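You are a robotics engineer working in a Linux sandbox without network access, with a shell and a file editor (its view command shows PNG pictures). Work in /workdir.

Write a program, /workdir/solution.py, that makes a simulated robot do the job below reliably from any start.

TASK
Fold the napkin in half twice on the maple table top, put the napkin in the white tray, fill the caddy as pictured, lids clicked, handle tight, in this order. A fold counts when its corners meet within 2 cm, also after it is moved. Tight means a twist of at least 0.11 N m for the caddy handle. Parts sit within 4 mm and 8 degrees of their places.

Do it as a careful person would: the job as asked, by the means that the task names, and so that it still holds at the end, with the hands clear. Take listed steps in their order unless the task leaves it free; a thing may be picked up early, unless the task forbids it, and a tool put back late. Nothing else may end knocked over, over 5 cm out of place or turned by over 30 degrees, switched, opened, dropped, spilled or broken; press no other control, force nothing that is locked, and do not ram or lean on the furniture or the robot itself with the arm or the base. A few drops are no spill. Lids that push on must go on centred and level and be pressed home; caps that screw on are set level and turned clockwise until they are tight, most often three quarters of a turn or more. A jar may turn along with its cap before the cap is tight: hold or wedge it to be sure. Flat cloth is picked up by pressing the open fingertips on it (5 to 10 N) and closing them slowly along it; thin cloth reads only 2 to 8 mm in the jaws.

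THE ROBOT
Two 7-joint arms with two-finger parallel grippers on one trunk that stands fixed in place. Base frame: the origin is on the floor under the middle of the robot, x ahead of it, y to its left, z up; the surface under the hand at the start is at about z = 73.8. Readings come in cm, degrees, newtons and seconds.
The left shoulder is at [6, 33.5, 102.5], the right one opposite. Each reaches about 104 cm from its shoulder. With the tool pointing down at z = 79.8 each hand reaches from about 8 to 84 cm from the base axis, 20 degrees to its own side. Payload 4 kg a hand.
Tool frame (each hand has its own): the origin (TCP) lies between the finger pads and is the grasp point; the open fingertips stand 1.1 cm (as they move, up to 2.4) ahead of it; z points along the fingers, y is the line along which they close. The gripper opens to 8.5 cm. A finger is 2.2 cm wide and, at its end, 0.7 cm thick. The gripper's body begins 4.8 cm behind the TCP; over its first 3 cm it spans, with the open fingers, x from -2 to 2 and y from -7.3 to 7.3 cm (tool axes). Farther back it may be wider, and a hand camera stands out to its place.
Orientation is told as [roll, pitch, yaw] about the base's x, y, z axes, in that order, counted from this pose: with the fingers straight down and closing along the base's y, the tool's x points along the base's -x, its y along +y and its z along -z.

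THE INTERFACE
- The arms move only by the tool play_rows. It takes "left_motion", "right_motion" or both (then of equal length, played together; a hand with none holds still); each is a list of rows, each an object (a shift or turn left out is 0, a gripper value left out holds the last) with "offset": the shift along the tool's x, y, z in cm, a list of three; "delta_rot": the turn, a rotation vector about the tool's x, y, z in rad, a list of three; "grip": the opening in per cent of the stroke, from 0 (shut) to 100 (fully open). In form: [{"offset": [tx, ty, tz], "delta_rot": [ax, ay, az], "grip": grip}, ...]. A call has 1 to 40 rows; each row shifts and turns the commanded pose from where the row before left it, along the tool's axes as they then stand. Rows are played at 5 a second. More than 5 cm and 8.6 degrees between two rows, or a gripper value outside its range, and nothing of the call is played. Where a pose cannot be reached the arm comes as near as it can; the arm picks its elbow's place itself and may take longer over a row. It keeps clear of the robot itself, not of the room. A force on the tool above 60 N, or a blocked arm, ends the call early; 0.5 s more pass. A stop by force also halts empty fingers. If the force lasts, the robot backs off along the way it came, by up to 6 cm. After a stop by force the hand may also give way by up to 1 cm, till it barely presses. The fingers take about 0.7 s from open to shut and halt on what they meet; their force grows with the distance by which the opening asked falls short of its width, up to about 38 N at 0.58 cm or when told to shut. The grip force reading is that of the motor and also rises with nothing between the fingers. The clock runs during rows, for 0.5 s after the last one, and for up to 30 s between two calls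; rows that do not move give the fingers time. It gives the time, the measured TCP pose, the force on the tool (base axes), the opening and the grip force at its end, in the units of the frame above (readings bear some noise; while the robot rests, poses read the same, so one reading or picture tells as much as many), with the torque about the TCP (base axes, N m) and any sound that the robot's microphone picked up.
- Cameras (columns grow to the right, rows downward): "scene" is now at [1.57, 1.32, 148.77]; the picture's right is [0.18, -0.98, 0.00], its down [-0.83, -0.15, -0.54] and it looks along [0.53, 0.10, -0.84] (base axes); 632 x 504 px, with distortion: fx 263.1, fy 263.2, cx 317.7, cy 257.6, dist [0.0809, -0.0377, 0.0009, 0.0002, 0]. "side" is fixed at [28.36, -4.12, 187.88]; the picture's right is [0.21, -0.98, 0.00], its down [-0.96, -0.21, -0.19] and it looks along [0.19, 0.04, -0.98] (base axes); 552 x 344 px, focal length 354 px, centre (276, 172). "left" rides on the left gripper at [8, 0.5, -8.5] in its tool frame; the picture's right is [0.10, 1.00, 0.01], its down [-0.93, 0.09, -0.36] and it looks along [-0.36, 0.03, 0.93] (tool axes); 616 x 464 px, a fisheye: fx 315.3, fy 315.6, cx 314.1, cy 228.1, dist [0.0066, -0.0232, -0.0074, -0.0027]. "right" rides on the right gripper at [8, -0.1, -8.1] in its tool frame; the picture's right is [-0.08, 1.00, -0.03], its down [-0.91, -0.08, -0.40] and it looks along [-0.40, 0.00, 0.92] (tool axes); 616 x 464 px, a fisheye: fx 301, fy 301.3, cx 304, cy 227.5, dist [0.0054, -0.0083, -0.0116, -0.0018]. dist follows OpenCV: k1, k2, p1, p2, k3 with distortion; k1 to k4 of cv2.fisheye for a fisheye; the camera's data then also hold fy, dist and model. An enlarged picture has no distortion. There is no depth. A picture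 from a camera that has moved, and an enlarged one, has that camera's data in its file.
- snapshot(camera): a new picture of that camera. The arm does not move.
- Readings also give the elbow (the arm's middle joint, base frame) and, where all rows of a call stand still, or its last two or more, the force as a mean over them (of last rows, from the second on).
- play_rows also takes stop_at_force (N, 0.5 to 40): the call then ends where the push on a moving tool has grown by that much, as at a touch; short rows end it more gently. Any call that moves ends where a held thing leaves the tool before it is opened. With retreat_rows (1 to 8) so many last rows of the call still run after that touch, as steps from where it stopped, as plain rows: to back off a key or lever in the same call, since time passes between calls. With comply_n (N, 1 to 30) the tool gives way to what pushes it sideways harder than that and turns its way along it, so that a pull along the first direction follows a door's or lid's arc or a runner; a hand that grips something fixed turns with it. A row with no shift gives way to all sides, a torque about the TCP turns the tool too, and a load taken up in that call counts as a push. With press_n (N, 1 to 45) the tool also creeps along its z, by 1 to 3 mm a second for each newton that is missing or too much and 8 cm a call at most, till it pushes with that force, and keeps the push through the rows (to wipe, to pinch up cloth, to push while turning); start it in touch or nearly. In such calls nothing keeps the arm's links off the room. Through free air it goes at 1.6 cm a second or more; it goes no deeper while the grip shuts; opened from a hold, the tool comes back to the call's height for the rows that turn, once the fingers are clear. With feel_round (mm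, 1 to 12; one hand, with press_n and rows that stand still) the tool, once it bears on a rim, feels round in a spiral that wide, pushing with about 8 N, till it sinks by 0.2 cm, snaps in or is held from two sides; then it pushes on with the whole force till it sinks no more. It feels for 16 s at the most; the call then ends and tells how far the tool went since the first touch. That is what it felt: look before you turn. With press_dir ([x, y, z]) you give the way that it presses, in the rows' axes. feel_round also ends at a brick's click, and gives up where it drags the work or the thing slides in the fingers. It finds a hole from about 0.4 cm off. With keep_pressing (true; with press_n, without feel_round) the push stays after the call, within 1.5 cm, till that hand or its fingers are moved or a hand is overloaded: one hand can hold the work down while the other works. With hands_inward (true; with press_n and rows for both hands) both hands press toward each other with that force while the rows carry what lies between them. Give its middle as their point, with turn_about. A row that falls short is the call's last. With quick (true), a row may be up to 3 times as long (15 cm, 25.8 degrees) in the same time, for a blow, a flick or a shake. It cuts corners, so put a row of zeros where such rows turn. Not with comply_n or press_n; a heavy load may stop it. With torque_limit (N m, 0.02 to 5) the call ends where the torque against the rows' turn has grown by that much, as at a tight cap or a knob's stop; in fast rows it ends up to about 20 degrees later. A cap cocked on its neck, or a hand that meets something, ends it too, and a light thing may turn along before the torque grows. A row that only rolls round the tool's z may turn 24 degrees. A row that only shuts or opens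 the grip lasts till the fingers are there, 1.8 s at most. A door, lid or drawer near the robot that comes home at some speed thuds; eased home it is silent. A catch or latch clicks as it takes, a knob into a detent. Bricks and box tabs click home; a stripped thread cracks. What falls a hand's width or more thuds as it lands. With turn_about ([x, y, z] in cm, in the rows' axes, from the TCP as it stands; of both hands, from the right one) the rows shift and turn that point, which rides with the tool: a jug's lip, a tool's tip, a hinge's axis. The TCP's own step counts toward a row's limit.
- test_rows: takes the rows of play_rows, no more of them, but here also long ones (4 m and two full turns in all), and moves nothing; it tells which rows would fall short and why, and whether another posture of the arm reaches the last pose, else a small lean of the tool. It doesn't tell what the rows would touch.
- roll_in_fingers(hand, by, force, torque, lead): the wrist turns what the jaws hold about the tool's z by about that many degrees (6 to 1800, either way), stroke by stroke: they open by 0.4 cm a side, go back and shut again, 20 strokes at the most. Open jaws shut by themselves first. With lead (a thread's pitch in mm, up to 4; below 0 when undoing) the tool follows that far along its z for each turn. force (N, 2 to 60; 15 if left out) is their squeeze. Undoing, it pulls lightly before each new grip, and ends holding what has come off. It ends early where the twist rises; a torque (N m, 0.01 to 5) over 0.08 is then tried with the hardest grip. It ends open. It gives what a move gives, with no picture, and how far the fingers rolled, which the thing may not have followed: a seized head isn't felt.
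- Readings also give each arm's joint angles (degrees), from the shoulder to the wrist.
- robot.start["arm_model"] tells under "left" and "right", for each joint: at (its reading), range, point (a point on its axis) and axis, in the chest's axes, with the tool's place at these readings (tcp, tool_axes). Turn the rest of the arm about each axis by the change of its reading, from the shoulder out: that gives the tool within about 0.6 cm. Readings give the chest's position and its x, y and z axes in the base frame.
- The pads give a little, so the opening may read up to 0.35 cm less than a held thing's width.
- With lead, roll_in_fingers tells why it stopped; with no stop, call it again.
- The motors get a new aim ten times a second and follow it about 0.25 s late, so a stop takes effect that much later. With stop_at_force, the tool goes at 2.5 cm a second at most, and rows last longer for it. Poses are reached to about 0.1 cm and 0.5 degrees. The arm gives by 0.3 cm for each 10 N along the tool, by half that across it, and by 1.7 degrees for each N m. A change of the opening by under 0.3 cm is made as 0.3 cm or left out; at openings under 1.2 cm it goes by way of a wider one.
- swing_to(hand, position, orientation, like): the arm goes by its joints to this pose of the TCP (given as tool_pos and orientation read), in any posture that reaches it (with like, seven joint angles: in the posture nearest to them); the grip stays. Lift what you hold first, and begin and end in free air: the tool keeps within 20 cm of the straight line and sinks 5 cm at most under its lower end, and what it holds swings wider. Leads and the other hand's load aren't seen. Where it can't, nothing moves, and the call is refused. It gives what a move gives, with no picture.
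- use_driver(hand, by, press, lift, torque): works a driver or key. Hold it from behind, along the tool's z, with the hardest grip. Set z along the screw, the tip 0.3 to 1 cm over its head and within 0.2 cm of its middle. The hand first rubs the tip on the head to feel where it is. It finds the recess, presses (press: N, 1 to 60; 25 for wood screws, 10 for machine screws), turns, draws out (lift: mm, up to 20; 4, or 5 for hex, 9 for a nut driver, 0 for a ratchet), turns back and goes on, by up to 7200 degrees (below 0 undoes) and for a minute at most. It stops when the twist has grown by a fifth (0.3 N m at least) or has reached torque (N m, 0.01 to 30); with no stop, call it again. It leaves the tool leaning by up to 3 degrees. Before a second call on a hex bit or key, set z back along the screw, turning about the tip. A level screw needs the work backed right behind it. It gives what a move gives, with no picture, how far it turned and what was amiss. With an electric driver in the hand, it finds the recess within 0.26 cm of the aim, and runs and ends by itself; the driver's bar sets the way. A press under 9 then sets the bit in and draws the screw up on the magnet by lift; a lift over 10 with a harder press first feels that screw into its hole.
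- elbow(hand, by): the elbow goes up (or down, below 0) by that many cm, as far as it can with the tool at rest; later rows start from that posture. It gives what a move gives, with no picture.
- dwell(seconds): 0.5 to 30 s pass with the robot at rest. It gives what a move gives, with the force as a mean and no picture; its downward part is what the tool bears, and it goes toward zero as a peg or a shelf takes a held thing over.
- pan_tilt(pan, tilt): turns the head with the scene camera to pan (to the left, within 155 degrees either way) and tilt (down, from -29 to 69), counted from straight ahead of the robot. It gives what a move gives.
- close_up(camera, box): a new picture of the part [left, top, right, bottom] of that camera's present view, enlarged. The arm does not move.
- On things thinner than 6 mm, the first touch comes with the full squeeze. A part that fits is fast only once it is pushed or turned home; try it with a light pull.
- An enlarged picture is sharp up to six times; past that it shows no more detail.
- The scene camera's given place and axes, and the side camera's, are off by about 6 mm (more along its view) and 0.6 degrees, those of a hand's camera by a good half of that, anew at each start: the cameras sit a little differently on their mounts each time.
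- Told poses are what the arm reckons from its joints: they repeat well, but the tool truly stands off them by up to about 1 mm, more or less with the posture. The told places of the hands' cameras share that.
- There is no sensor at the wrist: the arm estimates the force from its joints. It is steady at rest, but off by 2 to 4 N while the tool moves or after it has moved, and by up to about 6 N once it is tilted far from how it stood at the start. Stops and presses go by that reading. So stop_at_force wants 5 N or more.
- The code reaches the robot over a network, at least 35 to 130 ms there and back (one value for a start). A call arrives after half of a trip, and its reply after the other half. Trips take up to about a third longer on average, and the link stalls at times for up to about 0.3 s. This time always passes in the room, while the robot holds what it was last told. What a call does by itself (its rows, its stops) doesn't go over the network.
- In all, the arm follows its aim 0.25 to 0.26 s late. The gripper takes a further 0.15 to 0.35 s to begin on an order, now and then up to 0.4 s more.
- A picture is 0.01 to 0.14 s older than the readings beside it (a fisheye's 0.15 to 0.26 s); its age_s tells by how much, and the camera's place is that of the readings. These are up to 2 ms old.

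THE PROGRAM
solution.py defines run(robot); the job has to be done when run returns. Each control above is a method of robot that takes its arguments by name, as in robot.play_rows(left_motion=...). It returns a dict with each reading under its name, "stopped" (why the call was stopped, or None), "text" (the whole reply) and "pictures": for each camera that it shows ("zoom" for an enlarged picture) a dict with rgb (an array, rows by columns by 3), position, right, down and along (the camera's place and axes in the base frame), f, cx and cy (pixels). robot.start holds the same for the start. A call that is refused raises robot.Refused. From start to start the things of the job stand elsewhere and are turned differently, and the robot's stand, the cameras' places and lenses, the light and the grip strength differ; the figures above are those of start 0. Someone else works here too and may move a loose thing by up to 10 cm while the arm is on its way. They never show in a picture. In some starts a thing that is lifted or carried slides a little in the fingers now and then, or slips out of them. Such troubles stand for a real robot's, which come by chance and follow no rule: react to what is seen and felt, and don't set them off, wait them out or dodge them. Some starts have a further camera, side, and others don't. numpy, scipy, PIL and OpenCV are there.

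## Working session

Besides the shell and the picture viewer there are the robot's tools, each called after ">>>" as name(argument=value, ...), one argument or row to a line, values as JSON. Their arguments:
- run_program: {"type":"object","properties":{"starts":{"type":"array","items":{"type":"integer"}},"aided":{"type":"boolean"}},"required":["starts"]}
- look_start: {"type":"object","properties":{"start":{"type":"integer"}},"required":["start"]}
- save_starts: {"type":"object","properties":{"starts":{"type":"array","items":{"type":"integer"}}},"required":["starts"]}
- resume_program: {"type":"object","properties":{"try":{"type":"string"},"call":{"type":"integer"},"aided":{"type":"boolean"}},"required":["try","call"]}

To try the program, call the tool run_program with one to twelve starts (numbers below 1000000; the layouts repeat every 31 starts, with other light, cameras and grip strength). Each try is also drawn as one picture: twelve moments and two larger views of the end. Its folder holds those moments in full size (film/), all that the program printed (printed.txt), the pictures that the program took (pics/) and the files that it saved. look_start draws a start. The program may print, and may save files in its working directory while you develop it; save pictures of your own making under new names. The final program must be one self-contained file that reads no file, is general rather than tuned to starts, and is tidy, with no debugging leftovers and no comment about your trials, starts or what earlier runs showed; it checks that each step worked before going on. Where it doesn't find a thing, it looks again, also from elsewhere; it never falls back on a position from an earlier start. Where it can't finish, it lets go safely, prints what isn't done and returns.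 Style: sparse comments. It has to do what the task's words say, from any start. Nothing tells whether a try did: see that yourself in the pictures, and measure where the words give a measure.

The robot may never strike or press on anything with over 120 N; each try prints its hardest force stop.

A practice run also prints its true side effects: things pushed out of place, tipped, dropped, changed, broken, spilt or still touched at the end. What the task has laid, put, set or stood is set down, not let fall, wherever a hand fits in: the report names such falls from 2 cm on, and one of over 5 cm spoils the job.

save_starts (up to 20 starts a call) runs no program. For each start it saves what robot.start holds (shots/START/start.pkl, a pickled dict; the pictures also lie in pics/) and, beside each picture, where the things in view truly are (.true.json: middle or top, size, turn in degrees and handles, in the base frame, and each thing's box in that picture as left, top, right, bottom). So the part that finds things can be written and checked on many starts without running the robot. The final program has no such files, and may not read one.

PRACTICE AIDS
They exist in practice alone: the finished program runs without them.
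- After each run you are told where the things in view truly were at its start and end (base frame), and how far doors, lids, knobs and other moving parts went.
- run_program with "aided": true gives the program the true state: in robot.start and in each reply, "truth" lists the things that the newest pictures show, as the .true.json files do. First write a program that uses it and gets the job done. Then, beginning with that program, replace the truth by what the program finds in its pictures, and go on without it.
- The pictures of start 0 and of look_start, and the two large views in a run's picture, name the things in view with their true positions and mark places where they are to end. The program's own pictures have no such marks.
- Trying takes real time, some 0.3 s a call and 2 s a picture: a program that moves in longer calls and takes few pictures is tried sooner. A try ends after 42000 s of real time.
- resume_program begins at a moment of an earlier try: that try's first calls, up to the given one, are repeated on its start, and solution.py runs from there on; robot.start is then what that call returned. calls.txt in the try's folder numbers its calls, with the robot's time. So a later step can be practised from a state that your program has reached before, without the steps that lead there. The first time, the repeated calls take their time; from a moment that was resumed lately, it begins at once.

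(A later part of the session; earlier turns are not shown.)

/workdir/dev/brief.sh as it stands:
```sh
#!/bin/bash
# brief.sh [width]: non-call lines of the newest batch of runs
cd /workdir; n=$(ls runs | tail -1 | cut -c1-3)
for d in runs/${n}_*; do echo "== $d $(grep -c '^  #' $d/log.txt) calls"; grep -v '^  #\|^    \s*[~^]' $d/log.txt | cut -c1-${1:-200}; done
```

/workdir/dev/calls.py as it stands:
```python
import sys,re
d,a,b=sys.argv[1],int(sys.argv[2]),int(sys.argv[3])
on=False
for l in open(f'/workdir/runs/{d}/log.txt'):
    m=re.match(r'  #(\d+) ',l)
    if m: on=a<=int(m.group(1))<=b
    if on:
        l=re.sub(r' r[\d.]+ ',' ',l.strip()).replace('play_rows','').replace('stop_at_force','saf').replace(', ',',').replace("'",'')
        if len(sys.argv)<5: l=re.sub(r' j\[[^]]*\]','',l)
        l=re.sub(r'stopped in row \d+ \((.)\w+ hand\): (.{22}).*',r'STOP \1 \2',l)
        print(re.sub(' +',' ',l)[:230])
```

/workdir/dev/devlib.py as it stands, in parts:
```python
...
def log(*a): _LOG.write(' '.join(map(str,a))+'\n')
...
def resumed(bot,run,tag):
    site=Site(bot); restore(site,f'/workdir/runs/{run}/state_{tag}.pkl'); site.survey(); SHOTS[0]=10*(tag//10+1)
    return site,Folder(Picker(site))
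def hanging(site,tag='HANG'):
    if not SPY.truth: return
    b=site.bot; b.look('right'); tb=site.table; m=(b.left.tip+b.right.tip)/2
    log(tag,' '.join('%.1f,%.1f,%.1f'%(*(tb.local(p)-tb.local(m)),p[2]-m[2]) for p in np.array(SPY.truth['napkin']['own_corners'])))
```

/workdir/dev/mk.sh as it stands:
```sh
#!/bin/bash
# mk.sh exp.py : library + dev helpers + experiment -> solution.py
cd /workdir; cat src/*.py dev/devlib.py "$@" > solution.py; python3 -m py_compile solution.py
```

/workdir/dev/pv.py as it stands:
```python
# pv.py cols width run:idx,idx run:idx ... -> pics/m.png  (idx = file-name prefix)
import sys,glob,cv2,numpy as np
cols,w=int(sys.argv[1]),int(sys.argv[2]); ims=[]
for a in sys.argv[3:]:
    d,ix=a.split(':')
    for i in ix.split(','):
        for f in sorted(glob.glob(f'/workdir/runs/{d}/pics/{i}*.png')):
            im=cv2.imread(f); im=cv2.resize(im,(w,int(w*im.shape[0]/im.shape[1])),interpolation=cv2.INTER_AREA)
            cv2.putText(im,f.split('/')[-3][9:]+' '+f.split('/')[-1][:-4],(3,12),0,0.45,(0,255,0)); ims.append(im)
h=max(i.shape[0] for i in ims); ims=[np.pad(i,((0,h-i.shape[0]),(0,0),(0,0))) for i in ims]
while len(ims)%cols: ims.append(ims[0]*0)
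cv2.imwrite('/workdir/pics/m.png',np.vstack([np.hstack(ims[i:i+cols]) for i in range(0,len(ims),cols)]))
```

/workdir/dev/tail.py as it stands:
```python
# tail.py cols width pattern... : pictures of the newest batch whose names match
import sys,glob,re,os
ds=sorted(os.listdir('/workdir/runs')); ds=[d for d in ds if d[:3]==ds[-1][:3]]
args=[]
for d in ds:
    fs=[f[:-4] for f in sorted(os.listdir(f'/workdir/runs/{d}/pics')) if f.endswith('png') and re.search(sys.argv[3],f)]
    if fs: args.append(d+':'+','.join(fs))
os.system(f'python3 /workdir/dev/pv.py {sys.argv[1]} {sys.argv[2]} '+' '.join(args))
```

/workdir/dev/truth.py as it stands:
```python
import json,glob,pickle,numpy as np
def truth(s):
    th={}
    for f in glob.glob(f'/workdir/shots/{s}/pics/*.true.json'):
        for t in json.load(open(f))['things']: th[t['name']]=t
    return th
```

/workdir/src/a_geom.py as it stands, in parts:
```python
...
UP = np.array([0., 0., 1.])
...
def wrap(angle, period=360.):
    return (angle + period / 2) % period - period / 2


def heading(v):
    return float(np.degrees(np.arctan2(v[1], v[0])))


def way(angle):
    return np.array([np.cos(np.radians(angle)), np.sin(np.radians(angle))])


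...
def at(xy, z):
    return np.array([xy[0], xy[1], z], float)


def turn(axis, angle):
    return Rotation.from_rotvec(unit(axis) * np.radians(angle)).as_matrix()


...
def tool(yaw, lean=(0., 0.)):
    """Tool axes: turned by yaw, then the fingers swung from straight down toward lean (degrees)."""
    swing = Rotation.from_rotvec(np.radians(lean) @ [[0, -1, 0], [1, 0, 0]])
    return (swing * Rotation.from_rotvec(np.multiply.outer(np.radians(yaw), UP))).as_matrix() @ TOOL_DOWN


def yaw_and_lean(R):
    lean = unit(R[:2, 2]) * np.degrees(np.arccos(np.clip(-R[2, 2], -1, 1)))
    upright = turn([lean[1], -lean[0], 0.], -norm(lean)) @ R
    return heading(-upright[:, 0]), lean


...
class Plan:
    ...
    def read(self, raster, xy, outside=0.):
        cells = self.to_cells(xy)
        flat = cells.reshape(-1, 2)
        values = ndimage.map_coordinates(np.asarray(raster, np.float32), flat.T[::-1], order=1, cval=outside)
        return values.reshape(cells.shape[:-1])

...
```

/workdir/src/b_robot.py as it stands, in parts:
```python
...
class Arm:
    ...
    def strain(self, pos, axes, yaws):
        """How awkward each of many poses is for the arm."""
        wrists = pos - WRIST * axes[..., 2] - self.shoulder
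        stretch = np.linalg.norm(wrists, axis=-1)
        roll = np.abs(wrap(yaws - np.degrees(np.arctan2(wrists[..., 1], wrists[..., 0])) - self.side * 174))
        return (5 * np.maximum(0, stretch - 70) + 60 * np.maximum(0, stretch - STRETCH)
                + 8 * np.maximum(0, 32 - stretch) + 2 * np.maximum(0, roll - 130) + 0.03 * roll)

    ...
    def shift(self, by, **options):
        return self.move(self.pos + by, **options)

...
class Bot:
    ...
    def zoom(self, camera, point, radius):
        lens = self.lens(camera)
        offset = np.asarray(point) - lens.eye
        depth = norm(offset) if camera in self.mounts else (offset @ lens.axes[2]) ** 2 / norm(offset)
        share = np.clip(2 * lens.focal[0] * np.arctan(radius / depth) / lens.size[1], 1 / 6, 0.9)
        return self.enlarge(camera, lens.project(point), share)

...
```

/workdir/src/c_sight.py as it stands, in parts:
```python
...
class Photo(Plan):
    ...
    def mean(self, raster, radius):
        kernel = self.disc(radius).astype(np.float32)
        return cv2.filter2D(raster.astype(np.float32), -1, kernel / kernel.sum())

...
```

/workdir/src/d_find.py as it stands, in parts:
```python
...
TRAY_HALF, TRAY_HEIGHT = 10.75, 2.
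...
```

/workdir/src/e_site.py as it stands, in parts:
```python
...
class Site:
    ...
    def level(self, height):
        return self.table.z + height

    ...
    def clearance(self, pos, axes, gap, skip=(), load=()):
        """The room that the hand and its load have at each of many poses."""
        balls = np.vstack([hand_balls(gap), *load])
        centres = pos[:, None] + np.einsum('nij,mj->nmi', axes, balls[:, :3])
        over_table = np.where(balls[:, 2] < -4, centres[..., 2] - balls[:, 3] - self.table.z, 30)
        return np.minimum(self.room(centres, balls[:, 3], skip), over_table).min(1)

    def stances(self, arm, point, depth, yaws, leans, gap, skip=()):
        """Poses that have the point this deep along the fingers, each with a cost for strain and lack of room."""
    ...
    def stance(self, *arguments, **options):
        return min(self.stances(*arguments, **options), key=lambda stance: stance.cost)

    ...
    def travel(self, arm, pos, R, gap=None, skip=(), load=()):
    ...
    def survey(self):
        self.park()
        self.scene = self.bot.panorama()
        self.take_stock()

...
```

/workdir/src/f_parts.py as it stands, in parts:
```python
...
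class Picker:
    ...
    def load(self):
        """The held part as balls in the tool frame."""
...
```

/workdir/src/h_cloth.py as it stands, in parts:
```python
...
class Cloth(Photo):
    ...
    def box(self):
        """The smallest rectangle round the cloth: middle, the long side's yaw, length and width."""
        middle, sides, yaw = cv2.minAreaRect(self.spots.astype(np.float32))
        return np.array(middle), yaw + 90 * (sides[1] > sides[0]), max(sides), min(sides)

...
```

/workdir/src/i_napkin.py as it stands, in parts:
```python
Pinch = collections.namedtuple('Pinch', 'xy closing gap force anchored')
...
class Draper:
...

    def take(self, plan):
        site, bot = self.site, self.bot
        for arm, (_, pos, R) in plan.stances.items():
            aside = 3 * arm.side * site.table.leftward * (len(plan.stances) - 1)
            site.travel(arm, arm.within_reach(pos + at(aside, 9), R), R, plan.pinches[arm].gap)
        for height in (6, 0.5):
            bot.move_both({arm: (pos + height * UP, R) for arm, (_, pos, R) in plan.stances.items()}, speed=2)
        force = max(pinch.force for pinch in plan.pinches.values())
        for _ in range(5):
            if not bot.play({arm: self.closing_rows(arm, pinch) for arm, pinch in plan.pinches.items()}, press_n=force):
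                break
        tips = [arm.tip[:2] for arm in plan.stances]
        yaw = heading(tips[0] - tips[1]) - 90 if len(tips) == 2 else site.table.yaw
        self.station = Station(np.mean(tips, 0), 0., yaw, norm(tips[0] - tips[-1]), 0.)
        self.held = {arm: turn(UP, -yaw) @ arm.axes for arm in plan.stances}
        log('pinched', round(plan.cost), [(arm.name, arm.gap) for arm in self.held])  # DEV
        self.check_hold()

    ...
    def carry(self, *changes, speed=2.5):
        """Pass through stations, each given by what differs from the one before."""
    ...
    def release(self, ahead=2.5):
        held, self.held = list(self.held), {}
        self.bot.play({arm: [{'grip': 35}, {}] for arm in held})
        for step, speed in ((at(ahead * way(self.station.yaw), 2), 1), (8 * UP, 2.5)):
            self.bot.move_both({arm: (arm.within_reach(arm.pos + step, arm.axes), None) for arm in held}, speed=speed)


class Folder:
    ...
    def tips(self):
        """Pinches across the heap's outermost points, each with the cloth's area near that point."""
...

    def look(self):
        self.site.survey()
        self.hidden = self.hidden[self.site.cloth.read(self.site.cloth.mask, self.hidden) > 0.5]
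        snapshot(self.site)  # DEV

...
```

```bash
cd /workdir && cat src/f_parts.py src/g_caddy.py
```

```text
ALL_ROUND = range(0, 360, 10)
TILTS = range(-40, 41, 5)

Grasp = collections.namedtuple('Grasp', 'width gap tips back mark')
GRASPS = {'shaker': Grasp(3.6, 5.2, 3., 1.3, SHAKER_HEIGHT), 'lid': Grasp(3.9, 5.2, 0.2, 0.6, LID_HEIGHT),
          'handle': Grasp(1.4, 3.2, 0.3, 1.05, HANDLE_RADIUS), 'knob': Grasp(2.75, 4.6, 6.3, 1.6, HANDLE_LENGTH)}


def title(name):
    return f'{name[1]} {name[0]}'


class Picker:
    """Picks up and sets down the small parts. A part's mark is the point on it that the pictures give."""

    def __init__(self, site):
        self.site, self.bot, self.arm = site, site.bot, site.arm
        self.name = self.offset = self.grip_axes = self.grip_yaw = None

    def grips(self, name, part, foot=0., tilts=TILTS, skip=()):
        """For each tilt, the best way to hold a part from above."""
        grasp = GRASPS[name[0]]
        if name == HANDLE:
            yaws, leans = tilted(part.yaw + np.repeat([0, -20, 20, 180, 160, 200], 3), tilts)
            leans += (way(yaws + 90) * np.resize([0, -14, 14], len(yaws))).T
        else:
            yaws, leans = tilted(ALL_ROUND, tilts)
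        rise = np.abs(tool(yaws, leans)[:, 2]) @ [1.1, grasp.gap / 2, grasp.back]
        points = at(part.xy, self.site.level(foot + grasp.tips)) + np.outer(rise, UP)
        stances = self.site.stances(self.arm, points, tip_reach(grasp.width) - grasp.back, yaws, leans, grasp.gap,
                                    (name, *skip))
        askew = np.abs(wrap(yaws - part.yaw, 180)) * (name == HANDLE)
        stances = [stance._replace(cost=stance.cost + more) for stance, more in zip(stances, askew)]
        each = len(stances) // len(tilts)
        return [min(stances[i:i + each], key=lambda stance: stance.cost) for i in range(0, len(stances), each)]

    def sight(self, view, name, xy, radius, top=None):
        top = self.site.level(GRASPS[name[0]].mark) if top is None else top
        if name == UPRIGHT:
            return find_upright_handle(view, xy, radius, top)
        if name == HANDLE:
            return find_handle(view, xy, radius, top, within(xy, radius))
        seen = FINDERS[name[0]](view, xy, radius + 4, top, within(xy, radius))
        return next((part for part in seen if hue_gap(part.shade, name[1]) < 40), None)

    def hover(self, stance, gap=None, height=7.):
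        """Go above a pose, higher where something is in the way, and take a picture."""
        site, arm, R = self.site, self.arm, stance.axes
        carried = ([self.name], self.load()) if self.name else ()
        for more in np.arange(0, 8, 1.5):
            pos = arm.within_reach(stance.pos + (height + more) * UP, R)
            if site.clearance(pos[None], R[None], gap or arm.gap, *carried) > 0.8:
                break
        site.travel(arm, pos, R, gap, *carried)
        return self.bot.look(arm.name)

    def take(self, name, choose):
        """Look at a part from close by and grip it in the way that choose gives for it."""
        site, arm, grasp = self.site, self.arm, GRASPS[name[0]]
        for _ in range(4):
            if name not in site.parts:
                self.search(name)
            view = self.hover(choose(site.parts[name]), grasp.gap)
            known = site.parts.pop(name)
            seen = self.sight(view, name, known.xy, 2.5)
            if seen:
                break
        else:
            raise Trouble(f'the {title(name)} is not where it was seen')
        if name == HANDLE and abs(wrap(seen.yaw - known.yaw)) > 90:
            seen = seen._replace(yaw=seen.yaw + 180)
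        site.parts[name] = seen
        _, pos, R = choose(seen)
        if angle_between(R, arm.axes) > 12:
            self.hover(Stance(0, pos, R))
        arm.move(pos + 4.5 * UP, R)
        if arm.move(pos, R, speed=0.5, settle=1, stop_at_force=8) and arm.pos[2] > pos[2] + 0.3:
            arm.shift(6 * UP)
            raise Trouble(f'the fingers met something on their way to the {title(name)}')
        arm.grip(0)
        if abs(arm.gap - grasp.width + 0.1) > 0.4:
            self.let_go(grasp.gap)
            raise Trouble(f'the fingers missed the {title(name)}')
        if name[0] in FINDERS:
            seen = self.sight(self.bot.look(arm.name), name, seen.xy, 1.) or seen
        self.offset = arm.axes.T @ (at(seen.xy, site.level(grasp.mark)) - arm.pos) * [1, 0, 1]
        self.name, self.grip_axes = name, arm.axes
        self.grip_yaw = seen.yaw + wrap(heading(arm.axes[:, 1]) + 90 - seen.yaw, 180)
        del site.parts[name]

    def load(self):
        """The held part as balls in the tool frame."""
        kind = self.name[0]
        if kind == 'handle':
            spots = [at(s * way(self.grip_yaw), 0) for s in (-3.4, 3.4)]
        else:
            spots = [-UP * (HEIGHTS[kind] - 1.2), -UP * 0.2]
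        return [(*(self.offset + self.grip_axes.T @ spot), RADII[kind] + 0.2) for spot in spots]

    def placings(self, mark, spins=ALL_ROUND, skip=(), tip=np.eye(3)):
        """Ways to bring the held part's mark to a point, turned about the upright by each spin."""
        poses = [yaw_and_lean(turn(UP, spin) @ tip @ self.grip_axes) for spin in spins]
        yaws, leans = map(np.array, zip(*poses))
        return self.site.stances(self.arm, mark - tool(yaws, leans) @ self.offset, 0, yaws, leans,
                                 GRASPS[self.name[0]].width + 1, (self.name, *skip))

    def check_hold(self):
        if abs(self.arm.gap - GRASPS[self.name[0]].width + 0.1) > 0.6:
            raise Trouble(f'the {title(self.name)} slipped out of the fingers')

    def has_slid(self, view):
        self.check_hold()
        mark = self.arm.pos + self.arm.axes @ self.offset
        seen = self.sight(view, self.name, mark[:2], 1.5, mark[2])
        log('slid', self.name, seen and (seen.xy - mark[:2], round(seen.score, 2)))  # DEV
        return not seen or norm(seen.xy - mark[:2]) > 0.12

    def lower(self, stance, above=1.5, force=6):
        """Come down on a pose until the part bears; gives how high above the pose that was."""
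        self.arm.move(stance.pos + above * UP, stance.axes, speed=2.5, settle=1)
        self.check_hold()
        self.arm.move(stance.pos - 0.5 * UP, stance.axes, speed=0.3, stop_at_force=force)
        return self.arm.pos[2] - stance.pos[2]

    def let_go(self, gap=None, rise=6.):
        arm = self.arm
        arm.grip(gap or GRASPS[self.name[0]].width + 1.1)
        arm.move(arm.within_reach(arm.pos + rise * UP, arm.axes), speed=2.5)
        self.name = None

    def set_down(self, xy, spins=ALL_ROUND):
        name, site = self.name, self.site
        stances = self.placings(at(xy, site.level(GRASPS[name[0]].mark)), spins)
        best = np.argmin([stance.cost + 0.02 * abs(wrap(spin)) for stance, spin in zip(stances, spins)])
        site.travel(self.arm, stances[best].pos + 2 * UP, stances[best].axes, None, [name], self.load())
        self.lower(stances[best])
        site.parts[name] = Sighting(np.array(xy), self.grip_yaw + spins[best], 1., 0j)
        self.let_go()

    def chooser(self, name, xy, foot=0., skip=()):
        """Chooses the grip whose tilt suits both the part's place and its goal."""
        def choose(part):
            pairs = zip(self.grips(name, part), self.grips(name, part._replace(xy=xy), foot, skip=skip))
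            return min(pairs, key=lambda pair: pair[0].cost + (name != HANDLE) * pair[1].cost)[0]
        return choose

    def move(self, name, xy, yaws=None):
        self.take(name, self.chooser(name, xy))
        self.set_down(xy, ALL_ROUND if yaws is None else np.subtract(yaws, self.grip_yaw))

    def free_spot(self, name, wanted):
        """The place with the most room among those that wanted rates well."""
        site = self.site
        spots = np.array([site.table.spot(depth, side) for depth in range(4, 42) for side in range(4, 60)])
        best, bare = None, site.bareness(spots, 3.)
        for yaw in site.table.yaw + np.arange(0, 180 if name == HANDLE else 1, 30):
            room = np.min([np.minimum(site.room(np.c_[spots + (x, y), np.full(len(spots), site.table.z)], radius, [name]),
                                      site.table.local(spots + (x, y)).min(1) - 3.5)
                           for x, y, radius, _ in part_posts(name[0], np.zeros(2), yaw)], axis=0)
            far = np.linalg.norm(spots - self.arm.shoulder[:2], axis=1)
            liking = np.min([wanted(spots + (x, y)) for x, y, _, _ in part_posts(name[0], np.zeros(2), yaw)], axis=0)
            worth = (np.minimum(room, 3.5) + 8 * np.minimum(room, 1) + liking + 3 * bare
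                     - 0.1 * np.maximum(0, 33 - far) - 0.6 * np.maximum(0, far - 68))
            if best is None or worth.max() > best[0]:
                best = worth.max(), spots[worth.argmax()], yaw
        return best[1:]

    def search(self, name):
        """Look for a part with the head's camera, then with the hand's from several places."""
        site = self.site
        site.survey()
        for depth, side in ((26, 14), (10, 18), (30, 38), (12, 44)):
            if name in site.parts:
                return
            point = at(site.table.spot(depth, side), site.level(24))
            view = self.hover(site.stance(self.arm, point, 0, *tilted(ALL_ROUND, TILTS), STROKE), STROKE, 0)
            site.add_sightings(view, point[:2], 24)
        if name not in site.parts:
            raise Trouble(f'the {title(name)} is not to be found')

    def recover(self):
        """After a mishap: set down what is still held and take stock again."""
        if self.name and self.arm.gap > 0.8:
            here = self.arm.pos[:2]
            xy, yaw = self.free_spot(self.name, lambda spots: -0.1 * np.linalg.norm(spots - here, axis=1))
            self.set_down(xy, [yaw - self.grip_yaw, yaw - self.grip_yaw + 180] if self.name == HANDLE else ALL_ROUND)
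        else:
            self.name = None
            self.site.survey()

    def persist(self, step, *arguments, tries=5):
        for attempt in range(tries):
            try:
                if attempt:
                    self.recover()
                return step(*arguments)
            except Trouble as trouble:
                print(f'{trouble}; {"giving up" if attempt == tries - 1 else "trying again"}')
                last = trouble
        raise last


WELL_FLOOR, STUD_REST, LID_SEAT = 0.8, 3., 6.2
THREAD_PITCH, FREE_TURNS = 0.1, 5.2


class Assembly:
    """Builds the caddy: the handle, then the shakers, then their lids."""

    def __init__(self, picker):
        self.picker, self.site, self.bot, self.arm = picker, picker.site, picker.bot, picker.arm

    def relocate_caddy(self, view):
        site = self.site
        top = site.level(CADDY_HEIGHT)
        caddy = (find_caddy(view, site.caddy.xy, 12, top, within(site.caddy.xy, 2))
                 or find_caddy(view, site.caddy.xy, 22, top, site.table.in_view))
        if not caddy:
            raise Trouble('the caddy is not in view')
        moved = norm(caddy.xy - site.caddy.xy) + abs(wrap(caddy.yaw - site.caddy.yaw)) / 12
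        site.caddy = caddy
        return moved

    def bring(self, goal, skip):
        """Carry the held part over its goal in the caddy, look at both and give the pose that seats it."""
        picker = self.picker
        for _ in range(3):
            stances = picker.placings(goal(), skip=skip)
            best = int(np.argmin([stance.cost for stance in stances]))
            aside = stances[best]._replace(pos=stances[best].pos - 3 * at(unit(stances[best].axes[:2, 0]), 0))
            view = picker.hover(aside, height=7.5)
            if picker.has_slid(view):
                raise Trouble(f'the {title(picker.name)} slid in the fingers')
            if self.relocate_caddy(view) < 1.5:
                return view, lambda mark: picker.placings(mark, [ALL_ROUND[best]], skip)[0]
        raise Trouble('the caddy keeps moving')

    def feel_in(self, stance):
        self.arm.play([{}] * 5, press_n=8, feel_round=3, press_dir=(self.arm.axes.T @ -UP).tolist())
        self.arm.move(at(self.arm.pos, stance.pos[2] - 0.4), speed=0.3, stop_at_force=6)
        return self.arm.pos[2] - stance.pos[2]

    def side_grip(self, part):
        """The grip from the knob's side with which the lying handle can be stood on its foot."""
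        return self.site.stances(self.arm, at(part.xy, self.site.level(HANDLE_RADIUS + 0.3)), 1.4,
                                 *tilted([part.yaw + 180], [-50]), GRASPS['handle'].gap, [HANDLE])[0]

    def stage(self):
        """A clear place and direction for the lying handle in which the side grip is easy."""
        site = self.site
        options = []
        for depth, side in itertools.product(range(8, 34, 4), range(22, 60, 4)):
            xy = site.table.spot(depth, side)
            room = float(site.room(at(xy, site.table.z), 0., [HANDLE]))
            for turned in (-75, -50, -25, 0, 25, 50, 75) if room > 6 else ():
                part = Sighting(xy, self.arm.bearing(xy) + turned, 1., 0j)
                far = max(0, norm(xy - self.arm.shoulder[:2]) - 58)
                options.append((self.side_grip(part).cost - 2 * min(room, 11) - min(depth, 12) + far, part))
        if not options:
            raise Trouble('there is no room to stand the handle up')
        return min(options, key=lambda option: option[0])[1]

    def foot_is_ahead(self, part):
        """Look at the end face that should be the foot: it has the screw hole."""
        site = self.site
        point = at(part.xy + 7 * way(part.yaw), site.level(8.5))
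        stance = site.stance(self.arm, point, 0, *tilted([part.yaw + 180], range(-20, 21, 5)), 6.)
        view = self.picker.hover(stance, 6., 0)
        seen = self.picker.sight(view, HANDLE, part.xy, 2.5)
        if not seen:
            raise Trouble('the handle is not where it was laid')
        return has_hole(view, at(seen.xy + HANDLE_LENGTH / 2 * way(part.yaw), site.level(HANDLE_RADIUS)))

    def stand_handle(self):
        site, picker, arm = self.site, self.picker, self.arm
        stage = self.stage()
        for _ in range(3):
            picker.move(HANDLE, stage.xy, [stage.yaw])
            if self.foot_is_ahead(stage):
                break
            site.parts[HANDLE] = stage._replace(yaw=stage.yaw + 180)
        else:
            raise Trouble('the screw hole of the handle is not to be seen')
        picker.take(HANDLE, self.side_grip)
        upward = turn(at(way(picker.grip_yaw + 90), 0), 90)
        stances = picker.placings(at(stage.xy, site.level(HANDLE_LENGTH / 2)), tip=upward)
        stance = stances[np.argmin([s.cost + 0.05 * abs(wrap(spin)) for s, spin in zip(stances, ALL_ROUND)])]
        arm.shift(4.5 * UP, speed=2)
        if arm.move(stance.pos + 2 * UP, stance.axes):
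            raise Trouble('the handle slipped while it was turned up')
        picker.lower(stance, force=5)
        arm.grip(4.)
        picker.name = None
        arm.move(arm.within_reach(arm.pos - 5 * arm.axes[:, 2] + 2 * UP, arm.axes), speed=1.5)
        site.parts[UPRIGHT], site.stood_at = stage, stage.xy

    def mount_handle(self):
        site, picker = self.site, self.picker
        if UPRIGHT not in site.parts:
            self.stand_handle()
        picker.take(UPRIGHT, lambda part: picker.grips(UPRIGHT, part, tilts=[0])[0])

        def goal():
            return at(site.caddy.xy, site.level(STUD_REST + HANDLE_LENGTH))

        stance = self.bring(goal, ['caddy'])[1](goal())
        if picker.lower(stance, 2.2) > 0.25 and self.feel_in(stance) > 0.25:
            raise Trouble('the handle did not go on the stud')
        picker.name = None
        site.fitted[HANDLE] = CADDY_HEIGHT + HANDLE_LENGTH

    def roll(self, angle, step=23., sink=0., **options):
        count = int(np.ceil(abs(angle) / step)) or 1
        row = {'delta_rot': [0, 0, np.radians(angle) / count], 'offset': [0, 0, sink / count]}
        return self.arm.play([row] * count, **options)

    def regrip_knob(self, wrist=165.):
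        """Open, roll the wrist back, and shut again round the knob where the picture shows the caddy."""
        arm, site = self.arm, self.site
        arm.grip(4.4)
        self.roll(arm.joints[6] - wrist)
        self.relocate_caddy(self.bot.look(arm.name))
        arm.move(at(site.caddy.xy, site.level(11.2)), tool(yaw_and_lean(arm.axes)[0]))
        arm.grip(0)
        if arm.gap < 2.2:
            self.picker.let_go(4.6)
            del site.fitted[HANDLE]
            raise Trouble('the handle is off the stud')

    def twist(self):
        return self.arm.reading('ft_torque')[2]

    def tighten(self):
        """Turn under a light press, which keeps the caddy from turning along; true once the twist is there."""
        twists = [0.]
        while self.arm.joints[6] > -130:
            self.roll(24, 8, press_n=6)
            twists.append(self.twist())
            if twists[-1] > 0.15 and twists[-1] + twists[-2] > 0.4:
                trials = []
                for _ in range(6):
                    self.roll(3, 1.5, press_n=6)
                    trials.append(self.twist())
                log('twists', twists, trials)  # DEV
                if np.mean(trials) > 0.22:
                    return True
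        return False

    def screw_handle(self, home):
        site, arm = self.site, self.arm
        if HANDLE not in site.fitted:
            self.mount_handle()
            home[:] = [site.caddy]
            left = 360 * FREE_TURNS
            while left > 20:
                before = site.caddy.yaw
                self.regrip_knob()
                if abs(wrap(site.caddy.yaw - before)) > 15:
                    break
                angle = min(left, arm.joints[6] + 160)
                arm.play([{'offset': [0, 0, 0.1]}])
                self.roll(angle, sink=THREAD_PITCH * angle / 360)
                left -= angle
        else:
            self.picker.hover(self.picker.grips(UPRIGHT, site.caddy, CADDY_HEIGHT, [0], [HANDLE])[0], 4.6)
        for _ in range(8):
            self.regrip_knob()
            if self.tighten():
                return self.set_caddy_back(home[0])
        self.picker.let_go(4.6)
        raise Trouble('the handle does not get tight')

    def set_caddy_back(self, home):
        """Where the caddy has turned along, lift it by its handle and set it down as it stood."""
        arm, site = self.arm, self.site
        self.regrip_knob(-60.)
        if abs(wrap(site.caddy.yaw - home.yaw)) > 10 or norm(site.caddy.xy - home.xy) > 2:
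            pos, R = at(home.xy, arm.pos[2]), turn(UP, home.yaw - site.caddy.yaw) @ arm.axes
            arm.shift(0.5 * UP, speed=0.3)
            arm.move(pos + 0.5 * UP, R, speed=0.6)
            arm.move(pos - 0.3 * UP, R, speed=0.2, stop_at_force=6)
            site.caddy = home
        self.picker.let_go(4.6)

    def seat_shaker(self, colour):
        site, picker, name = self.site, self.picker, ('shaker', colour)
        picker.take(name, picker.chooser(name, site.well(colour), WELL_FLOOR))

        def goal():
            return at(site.well(colour), site.level(WELL_FLOOR + SHAKER_HEIGHT))

        stance = self.bring(goal, [])[1](goal())
        self.arm.move(at(stance.pos, self.arm.pos[2]), stance.axes)
        if picker.lower(stance, 3.) > 0.4 and self.feel_in(stance) > 0.4:
            raise Trouble(f'the {title(name)} did not go into its well')
        picker.check_hold()
        site.fitted[name] = WELL_FLOOR + SHAKER_HEIGHT
        picker.let_go()

    def set_lid(self, colour):
        site, picker, name, shaker = self.site, self.picker, ('lid', colour), ('shaker', colour)
        picker.take(name, picker.chooser(name, site.well(colour), LID_SEAT, [shaker]))
        top = site.level(LID_SEAT + LID_HEIGHT)
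        view, seat = self.bring(lambda: at(site.well(colour), top), [shaker])
        seen = picker.sight(view, shaker, site.well(colour), 0.6, site.level(site.fitted[shaker]))
        log('shaker off well', seen and seen.xy - site.well(colour))  # DEV
        stance = seat(at(seen.xy if seen else site.well(colour), top))
        self.arm.move(at(stance.pos, self.arm.pos[2]), stance.axes)
        if picker.lower(stance, 2.2, 8) > 0.3 and self.feel_in(stance) > 0.3:
            raise Trouble(f'the {title(name)} does not sit on its shaker')
        picker.check_hold()
        site.fitted[name] = LID_SEAT + LID_HEIGHT
        picker.let_go(rise=2.6)

    def press_lid(self, colour):
        """Press on the lid with the shut fingertips, harder each time, until it clicks."""
        site, arm = self.site, self.arm
        arm.grip(0)
        R = arm.axes
        pos = at(site.well(colour), site.level(LID_SEAT + LID_HEIGHT)) - tip_reach(0) * R[:, 2]
        pos += R[:, 0] * np.clip(15 * R[2, 0], -1, 1)
        arm.move(pos + 0.4 * UP, R, speed=1.)
        heard = self.bot.clicks
        for force in (22, 34, 45):
            arm.play([{}] * 4, press_n=force, press_dir=(R.T @ -UP).tolist())
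            log('press', force, arm.force, arm.gap, arm.pos - pos, self.bot.clicks)  # DEV
            if self.bot.clicks > heard:
                break
        arm.move(pos + 6 * UP, R, speed=2.)
        return self.bot.clicks > heard

    def close_shaker(self, colour):
        heard = self.bot.clicks
        self.set_lid(colour)
        if self.bot.clicks == heard and not self.press_lid(colour):
            raise Trouble(f'the {colour} lid did not click')

    def build(self):
        self.picker.persist(self.screw_handle, [self.site.caddy], tries=7)
        for step in (self.seat_shaker, self.close_shaker):
            for colour in sorted(WELLS, key=lambda colour: -norm(self.site.well(colour) - self.arm.shoulder[:2])):
                self.picker.persist(step, colour)
```

```bash
cd /workdir && dev/brief.sh 220; python3 dev/calls.py 035_start0 196 232; python3 dev/tail.py 2 480 '^9'
```

```text
== runs/035_start0 62 calls
[(array([10.35, 44.36]), np.float64(1.01)), (array([23.25, 55.5 ]), np.float64(1.0)), (array([22.54, 32.74]), np.float64(0.82)), (array([35.94, 42.76]), np.float64(0.11))]
[(array([22.52, 32.73]), np.float64(0.94)), (array([10.34, 44.36]), np.float64(0.98)), (array([36.63, 43.17]), np.float64(0.04)), (array([23.24, 55.49]), np.float64(0.93))]
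creases [13, 27, -24, -12, -14, -2, -26, -16, -10, 0, 23, 36]
pinched 9 [('left', 0.2), ('right', 0.17)]
stretched 22.2 -> 23.7 pull 0.7 5
HANG 1.4,15.8,-14.6 -0.0,-15.8,-14.5 1.0,-13.6,-13.8 2.5,14.1,-14.7
NAP 20 call 206 4.3,59.7,0.1 4.1,27.8,0.7 4.2,27.4,0.8 4.1,59.4,0.0 open 0.5 near [0.4 0.4 0.4 0.4] spread 32.3 box 32.6 17.0
pinched 51 [('left', 0.75), ('right', 0.29)]
carried [(0.9, 0), (0.8, 0)]
stretched 8.6 -> 8.9 pull 0.8 1
HANG -1.5,-8.3,-12.9 0.7,-7.1,-12.8 0.6,-7.4,-14.5 -0.2,-8.2,-13.4
NAP 21 call 230 6.2,34.3,0.2 6.4,35.5,0.0 4.7,35.7,0.0 6.0,34.4,0.2 open 0.26 near [0.2 1.2 1.7 0.2] spread 2.0 box 18.2 17.5
#196 t355.2 L [55.44,18.21,87.36] [29.6,0.6,94.3] F[-2.3,2.0,-0.9] g2.99 R [56.9,-5.84,87.36] [29.1,-3.8,92.0] F[0.5,1.0,-1.9] g2.96
#197 t360.9 L [26.9,61.04,107.1] [-0.2,-0.2,-126.5] F[-1.5,1.2,0.7] g2.99 R [35.49,-52.05,106.98] [0.1,-0.4,147.1] F[-0.6,0.8,-1.0] g2.96
#198 snapshot {camera: scene} t
#199 close_up {camera: scene,box: [7,249,177,385]} t
#200 close_up {camera: scene,box: [7,129,177,265]} t
#201 close_up {camera: scene,box: [157,249,327,385]} t
#202 close_up {camera: scene,box: [157,129,327,265]} t
#203 close_up {camera: scene,box: [307,249,478,385]} t
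#204 close_up {camera: scene,box: [307,129,478,265]} t
#205 close_up {camera: scene,box: [457,249,628,385]} t
#206 close_up {camera: scene,box: [457,129,628,265]} t
NAP 20 call 206 4.3,59.7,0.1 4.1,27.8,0.7 4.2,27.4,0.8 4.1,59.4,0.0 open 0.5 near [0.4 0.4 0.4 0.4] spread 32.3 box 32.6 17.0
#207 t374.4 L [51.81,9.14,84.31] [-0.4,-34.7,-175.0] F[-0.9,1.6,-0.6] g8.03
#208 t378.3 R [41.32,2.28,84.2] [0.2,10.1,-175.4] F[-1.0,1.6,0.7] g8.0
#209 t379.7 L [52.02,5.93,81.42] [0.2,-35.1,-175.9] F[-2.1,0.9,0.9] g8.03 R [41.14,5.18,81.12] [0.1,10.1,-175.4] F[-1.1,-0.1,0.1] g8.0
#210 t381.6 L [51.89,6.12,75.99] [0.3,-35.0,-175.9] F[-2.4,1.6,0.9] g8.03 R [41.09,5.18,75.66] [-0.3,10.0,-175.6] F[0.2,1.9,-0.5] g8.0
#211 {press_n: 10} t394.1 L [51.82,5.75,76.49] [0.7,-34.9,-175.8] F[-2.2,-0.8,13.5] g0.75 R [41.14,5.43,76.44] [-0.6,10.2,-175.7] F[-0.6,1.8,9.9] g0.29
pinched 51 [(left,0.75),(right,0.29)]
#212 t396.0 L [51.48,6.05,78.82] [0.4,-35.1,-175.6] F[-3.0,2.2,-0.5] g0.29 R [41.26,5.22,79.3] [-0.2,10.0,-175.8] F[-0.1,1.0,-2.1] g0.29
carried [(0.9,0),(0.8,0)]
#213 t402.9 L [29.37,9.56,93.2] [-18.0,-32.2,-71.1] F[-1.5,3.3,0.6] g0.29 R [29.8,-0.84,93.57] [-0.5,10.3,-81.5] F[-0.7,1.7,0.2] g0.29
#214 t403.8 L [29.29,9.87,93.2] [-18.0,-32.2,-71.1] F[-0.8,1.6,1.6] g0.29
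stretched 8.6 -> 8.9 pull 0.8 1
#215 snapshot {camera: right} t
HANG -1.5,-8.3,-12.9 0.7,-7.1,-12.8 0.6,-7.4,-14.5 -0.2,-8.2,-13.4
#216 t405.8 L [29.62,9.79,80.45] [-29.7,-29.6,-64.8] F[-1.2,2.1,2.3] g0.29 R [29.91,-0.86,80.99] [-0.7,10.1,-81.1] F[0.1,2.7,-0.1] g0.29
#217 t410.1 L [53.14,11.92,76.97] [-33.9,-28.0,-63.0] F[-3.1,2.9,3.7] g0.29 R [54.38,1.35,77.47] [-26.7,10.6,-86.3] F[-0.2,0.4,-0.4] g0.29
#218 t411.5 L [53.14,11.93,77.01] [-33.9,-28.0,-63.0] F[-2.8,3.2,2.4] g2.96 R [54.35,1.33,77.48] [-26.8,10.6,-86.2] F[-0.3,0.2,0.5] g2.99
#219 t412.9 L [55.68,12.05,78.98] [-33.9,-28.0,-63.0] F[-2.1,1.1,-0.7] g2.99 R [56.88,1.57,79.53] [-26.7,10.6,-86.2] F[0.1,1.0,-1.0] g2.99
#220 t414.5 L [55.66,12.13,87.02] [-33.8,-28.0,-63.0] F[0.6,1.6,2.1] g2.99 R [56.09,1.12,87.56] [-26.7,10.6,-86.3] F[0.3,0.8,-0.3] g2.99
#221 t418.9 L [26.95,61.33,106.89] [0.0,0.0,-126.6] F[-0.4,0.1,0.5] g2.99 R [35.52,-52.0,107.02] [0.2,0.0,147.2] F[-1.3,2.6,-1.0] g2.99
#222 snapshot {camera: scene} t
#223 close_up {camera: scene,box: [7,249,177,385]} t
#224 close_up {camera: scene,box: [7,129,177,265]} t
#225 close_up {camera: scene,box: [157,249,327,385]} t
#226 close_up {camera: scene,box: [157,129,327,265]} t
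#227 close_up {camera: scene,box: [307,249,478,385]} t
#228 close_up {camera: scene,box: [307,129,478,265]} t
#229 close_up {camera: scene,box: [457,249,628,385]} t
#230 close_up {camera: scene,box: [457,129,628,265]} t
NAP 21 call 230 6.2,34.3,0.2 6.4,35.5,0.0 4.7,35.7,0.0 6.0,34.4,0.2 open 0.26 near [0.2 1.2 1.7 0.2] spread 2.0 box 18.2 17.5
```

View /workdir/pics/m.png

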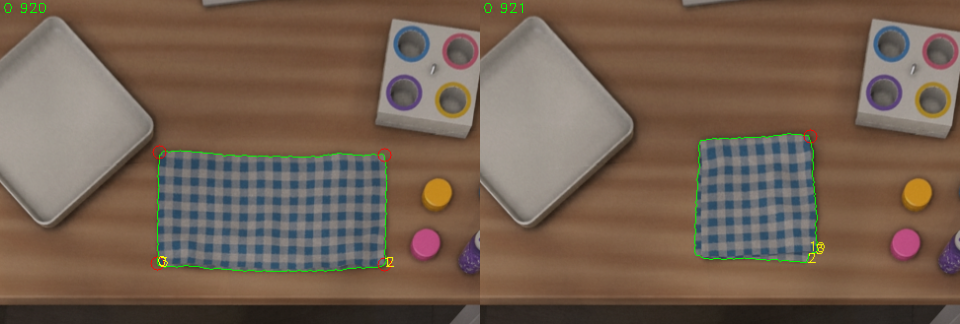

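```bash
cd /workdir && python3 - <<'E'
import re
p='src/i_napkin.py'; s=open(p).read()
s=s.replace("""    def take(self, plan):
        site, bot""","""    def take(self, plan, facing=None):
        site, bot""")
s=s.replace("""        yaw = heading(tips[0] - tips[1]) - 90 if len(tips) == 2 else site.table.yaw
""","""        yaw = heading(tips[0] - tips[1]) - 90 if len(tips) == 2 else facing or site.table.yaw
""")
s=s.replace("""    def look(self):
        self.site.survey()""","""    def into_tray(self):
        \"\"\"Take the folded napkin by its spine and draw it in over the tray's rim.\"\"\"
        site, draper, cloth, tray = self.site, self.draper, self.site.cloth, self.site.tray
        middle, yaw, _, _ = cloth.box()
        facing = site.table.yaw + wrap(yaw - site.table.yaw, 90)
        along, across = ((cloth.spots - middle) @ way(facing + np.array([0, 90]))).T
        spine, end = along[np.abs(across) < 1.5].max(), along.min()
        pinch = Pinch(middle + (spine - P['bite'] + 3) * way(facing), facing + 180, 6., P['tf'], True)
        length = spine - P['bite'] - end

        def option(way_in):
            plan = draper.plan([pinch], tray.xy, wrap(way_in - facing))
            (arm, stance), = plan.stances.items()
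            R = turn(UP, way_in - facing) @ stance.axes
            points = np.array([at(tray.xy + s * way(way_in), site.level(z)) for s, z in ((-14, 17), (0, 9), (6, 4))])
            yaws = np.full(3, yaw_and_lean(R)[0])
            room = site.clearance(points, np.array([R] * 3), 3., ['napkin', 'tray']).min()
            return plan.cost + arm.strain(points, R, yaws).max() + 20 * max(0, 3 - room) + 0.05 * abs(wrap(way_in - facing)), way_in, plan

        _, way_in, plan = min((option(tray.yaw + quarter) for quarter in range(0, 360, 90)), key=lambda option: option[0])
        rim = tray.xy - (TRAY_HALF - 0.3) * way(way_in)
        draper.take(plan, facing)
        draper.carry(dict(height=4), speed=1)
        draper.carry(dict(height=length * 0.7, xy=draper.station.xy - 0.3 * length * way(facing)),
                     dict(height=length + 5, xy=draper.station.xy - 0.7 * length * way(facing)), speed=1.5)
        draper.carry(dict(xy=rim - 4 * way(way_in), yaw=way_in), dict(height=length + 0.8))
        hanging(site, arms=list(draper.held))  # DEV
        arc = [dict(xy=rim + radius * np.sin(np.radians(angle)) * way(way_in), pitch=-angle / 2.5,
                    height=TRAY_HEIGHT + radius * np.cos(np.radians(angle)))
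               for angle, radius in ((12, length - 1.2), (30, length - 2), (50, length - 2.5), (75, length - 2.5))]
        draper.carry(*arc, dict(xy=tray.xy + (length - (spine - end) / 2) * way(way_in), height=1.9), speed=1)
        draper.release(1.5)
        self.look()

    def look(self):
        self.site.survey()""")
open(p,'w').write(s)
p='dev/devlib.py'; s=open(p).read()
s=s.replace("def hanging(site,tag='HANG'):","def hanging(site,tag='HANG',arms=None):").replace("b.look('right'); tb=site.table; m=(b.left.tip+b.right.tip)/2","tb=site.table; m=np.mean([a.tip for a in arms or b.arms],0); b.zoom('scene',m-7*UP,16)")
s+='''
import json
P={}
def params(**d):
    q=json.load(open('/workdir/dev/queue.json')); P.update(d)
    if q: P.update(q[0]); log('PARAMS',q[0]); json.dump(q[1:],open('/workdir/dev/queue.json','w'))
'''
open(p,'w').write(s)
E
echo '[]' > dev/queue.json
cat > dev/t5.py <<'E'
@guarded
def run(bot):
    params(bite=4,tf=7)
    site,F=resumed(bot,'035_start0',21)
    F.into_tray()
E
dev/mk.sh dev/t5.py
```

```text
(no output)
```

>>> resume_program(
  try="035_start0",
  call=230,
  aided=true,
)

```text
start 0: the program ran to its end; ended at 440 s after 14 calls; force stops 0; side effects: ws napkin is still touched; picture: runs/036_start0/film.png
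truly, at the start (base frame, cm): napkin middle [58.8, 9.7, 75.5], its own corners [[51.7, 19.1, 73.9], [52.2, 12.8, 74.0], [70.7, -1.1, 73.8], [52.4, 11.7, 75.3]], 29% lying open; maple table top top [65.0, 47.8, 73.8], turned -85.0 degrees; tray top [54.9, 37.4, 74.2], turned -43.0 degrees; sprinkle caddy middle [66.1, -14.7, 75.6], turned 87.0 degrees; pink sprinkle shaker middle [48.4, -32.0, 76.8], turned -78.0 degrees; blue sprinkle shaker middle [49.6, 0.3, 76.8], turned 144.0 degrees; yellow sprinkle shaker middle [64.6, -24.9, 76.8], turned 72.0 degrees; purple sprinkle shaker middle [41.8, -23.1, 76.8], turned -140.0 degrees; pink shaker lid middle [55.4, -6.7, 74.5], turned -41.0 degrees; blue shaker lid middle [52.1, -25.4, 74.5], turned -132.0 degrees; yellow shaker lid middle [50.4, -17.3, 74.5], turned -33.0 degrees; purple shaker lid middle [74.0, -31.8, 74.5], turned -22.0 degrees; caddy handle middle [42.2, -31.2, 75.2], turned -63.0 degrees; white tray middle [54.9, 37.4, 74.8], turned -43.0 degrees
truly, at the end (base frame, cm): napkin middle [47.8, 4.8, 74.0], its own corners [[41.8, -4.2, 74.0], [41.7, -3.0, 73.8], [40.0, -3.1, 73.8], [41.4, -4.2, 74.0]], 27% lying open; maple table top top [65.0, 47.8, 73.8], turned -85.0 degrees; tray top [54.9, 37.4, 74.2], turned -43.0 degrees; sprinkle caddy middle [66.1, -14.7, 75.6], turned 87.0 degrees; pink sprinkle shaker middle [48.4, -32.0, 76.8], turned -78.0 degrees; blue sprinkle shaker middle [58.5, -29.9, 76.8], turned 114.0 degrees; yellow sprinkle shaker middle [64.6, -24.9, 76.8], turned 72.0 degrees; purple sprinkle shaker middle [41.8, -23.1, 76.8], turned -140.0 degrees; pink shaker lid middle [43.3, -16.3, 74.5], turned -31.0 degrees; blue shaker lid middle [52.1, -25.4, 74.5], turned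 -132.0 degrees; yellow shaker lid middle [50.4, -17.3, 74.5], turned -33.0 degrees; purple shaker lid middle [74.0, -31.8, 74.5], turned -22.0 degrees; caddy handle middle [42.2, -31.2, 75.2], turned -63.0 degrees; white tray middle [54.9, 37.4, 74.8], turned -43.0 degrees; caddy leaflet middle [88.1, -0.4, 87.0], turned -77.0 degrees
truly, parts that move: pink pretzel box left front ear turns from 90 (shut) to 0 (open) degrees: -0 at the start, -0 to -0 on the way, -0 at the end
```

```bash
cd /workdir && dev/brief.sh 220; python3 dev/calls.py 036_start0 240 250
```

```text
== runs/036_start0 14 calls
pinched 2 [('left', 0.0)]
Traceback (most recent call last):
  File "solution.py", line 2044, in run
    try: f(dev_bot(robot))
  File "solution.py", line 2082, in run
    F.into_tray()
  File "solution.py", line 1939, in into_tray
    draper.take(plan, facing)
  File "solution.py", line 1679, in take
    self.check_hold()
  File "solution.py", line 1692, in check_hold
    raise Trouble('the fingers do not hold the napkin')
<run_path>.Trouble: the fingers do not hold the napkin

#240 close_up {camera: scene,box: [457,129,628,265]} t
#241 t434.2 L [56.1,5.42,84.67] [0.1,0.2,93.5] F[-1.4,-0.5,0.1] g6.0
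#242 t435.3 L [56.17,5.51,81.6] [0.0,0.2,93.6] F[0.0,2.2,1.5] g6.0
#243 t436.5 L [56.14,5.52,76.09] [-0.1,0.0,93.5] F[0.1,-0.1,2.2] g6.0
#244 {press_n: 7} t440.3 L [53.43,5.27,76.37] [-0.7,-0.1,93.7] F[1.0,0.9,6.6] g0.0
pinched 2 [(left,0.0)]
Traceback (most recent call last):
File "solution.py",line 2044,in run
try: f(dev_bot(robot))
~^^^^^^^^^^^^^^^^
File "solution.py",line 2082,in run
F.into_tray()
~~~~~~~~~~~^^
File "solution.py",line 1939,in into_tray
draper.take(plan,facing)
~~~~~~~~~~~^^^^^^^^^^^^^^
File "solution.py",line 1679,in take
self.check_hold()
~~~~~~~~~~~~~~~^^
File "solution.py",line 1692,in check_hold
raise Trouble(the fingers do not hold the napkin)
<run_path>.Trouble: the fingers do not hold the napkin
```

```bash
cd /workdir && ls runs/036_start0/film runs/036_start0; grep -n "^14\|^13" runs/036_start0/calls.txt | cut -c1-300; tail -2 runs/036_start0/calls.txt | cut -c1-400
```

```text
runs/036_start0:
calls.txt
film
film.png
log.txt
pics
printed.txt
solution.py

runs/036_start0/film:
00_308s.png
01_328s.png
02_328s.png
03_346s.png
04_374s.png
05_396s.png
06_396s.png
07_419s.png
08_420s.png
09_420s.png
10_420s.png
11_440s.png
13:13 23.0 s play_rows
14:14 26.3 s play_rows
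130:130 259.1 s play_rows
131:131 260.4 s play_rows
132:132 268.2 s play_rows
133:133 269.4 s play_rows
134:134 270.5 s play_rows
135:135 275.1 s play_rows
136:136 276.7 s dwell
137:137 277.6 s play_rows
138:138 278.4 s play_rows
139:139 279.2 s play_rows
140:140 280.0 s play_rows
141:141 280.8 s play_rows
142:142 281.8 s play_rows
143:143 282.7 s play_rows
144:144 283.5 s play_rows
145:145 284.4 s play_rows
146:146 285.2 s play_rows
147:147 286.0 s play_rows
148:148 286.8 s play_rows
149:149 287.6 s play_rows
243 436.5 s play_rows
244 440.3 s play_rows
```

View /workdir/runs/036_start0/film.png

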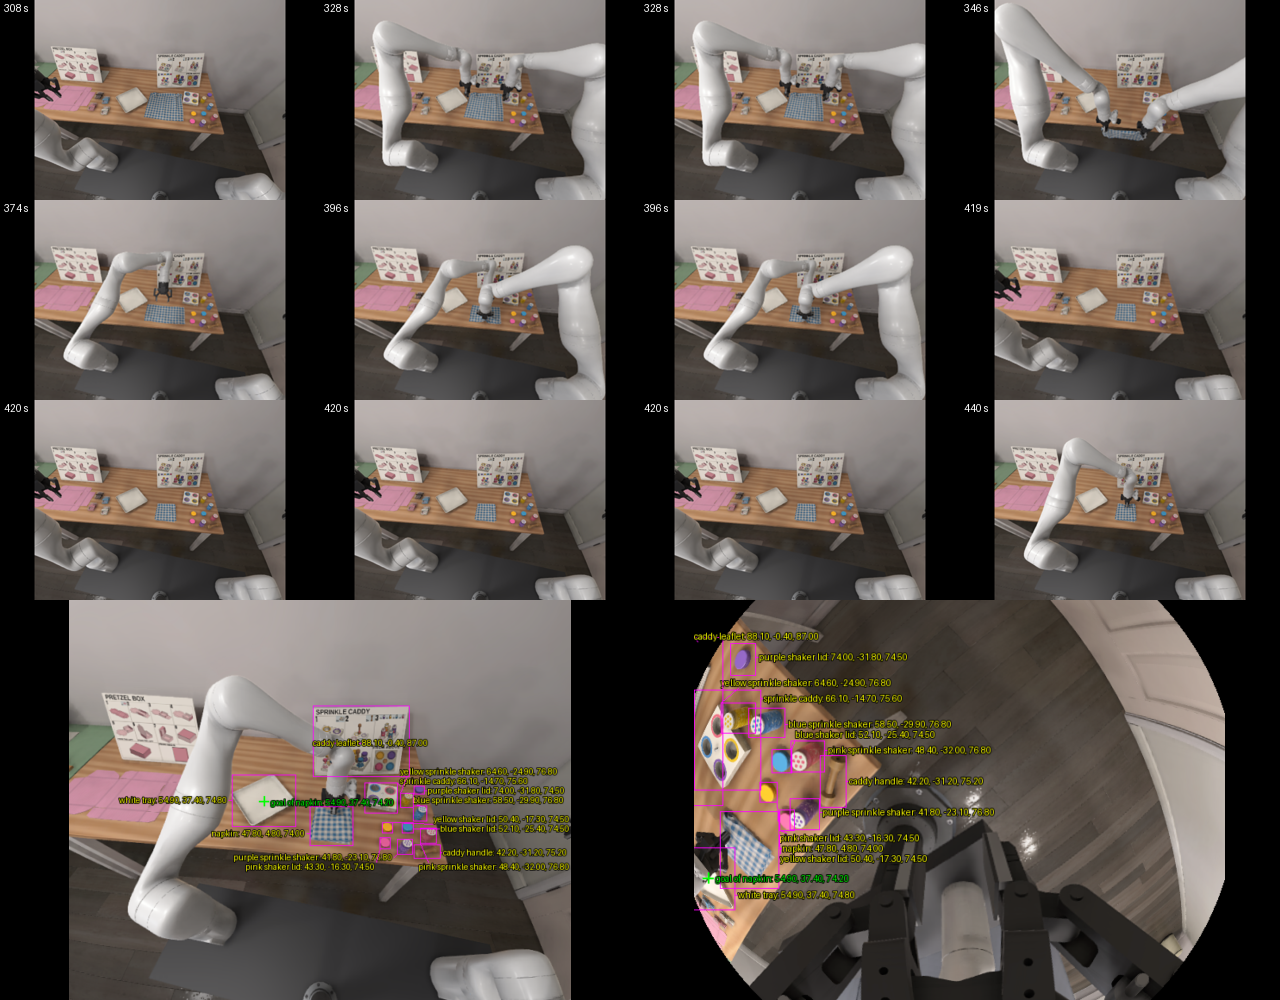

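```bash
cd /workdir && cat > dev/t5.py <<'E'
@guarded
def run(bot):
    params(bite=4,tf=7)
    site,F=resumed(bot,'035_start0',21)
    L,R=bot.arms
    sp=np.array([55,5.3,74.5])
    site.travel(R,sp+[-1,-12,8],tool(-90-180,(0,40)),8.5)
    bot.zoom('right',sp,6)
    try: F.into_tray()
    except Trouble:
        bot.zoom('right',sp,6); bot.zoom('left',sp,6)
        L.shift(2*UP,speed=1); bot.zoom('right',sp,6)
E
dev/mk.sh dev/t5.py
```

```text
(no output)
```

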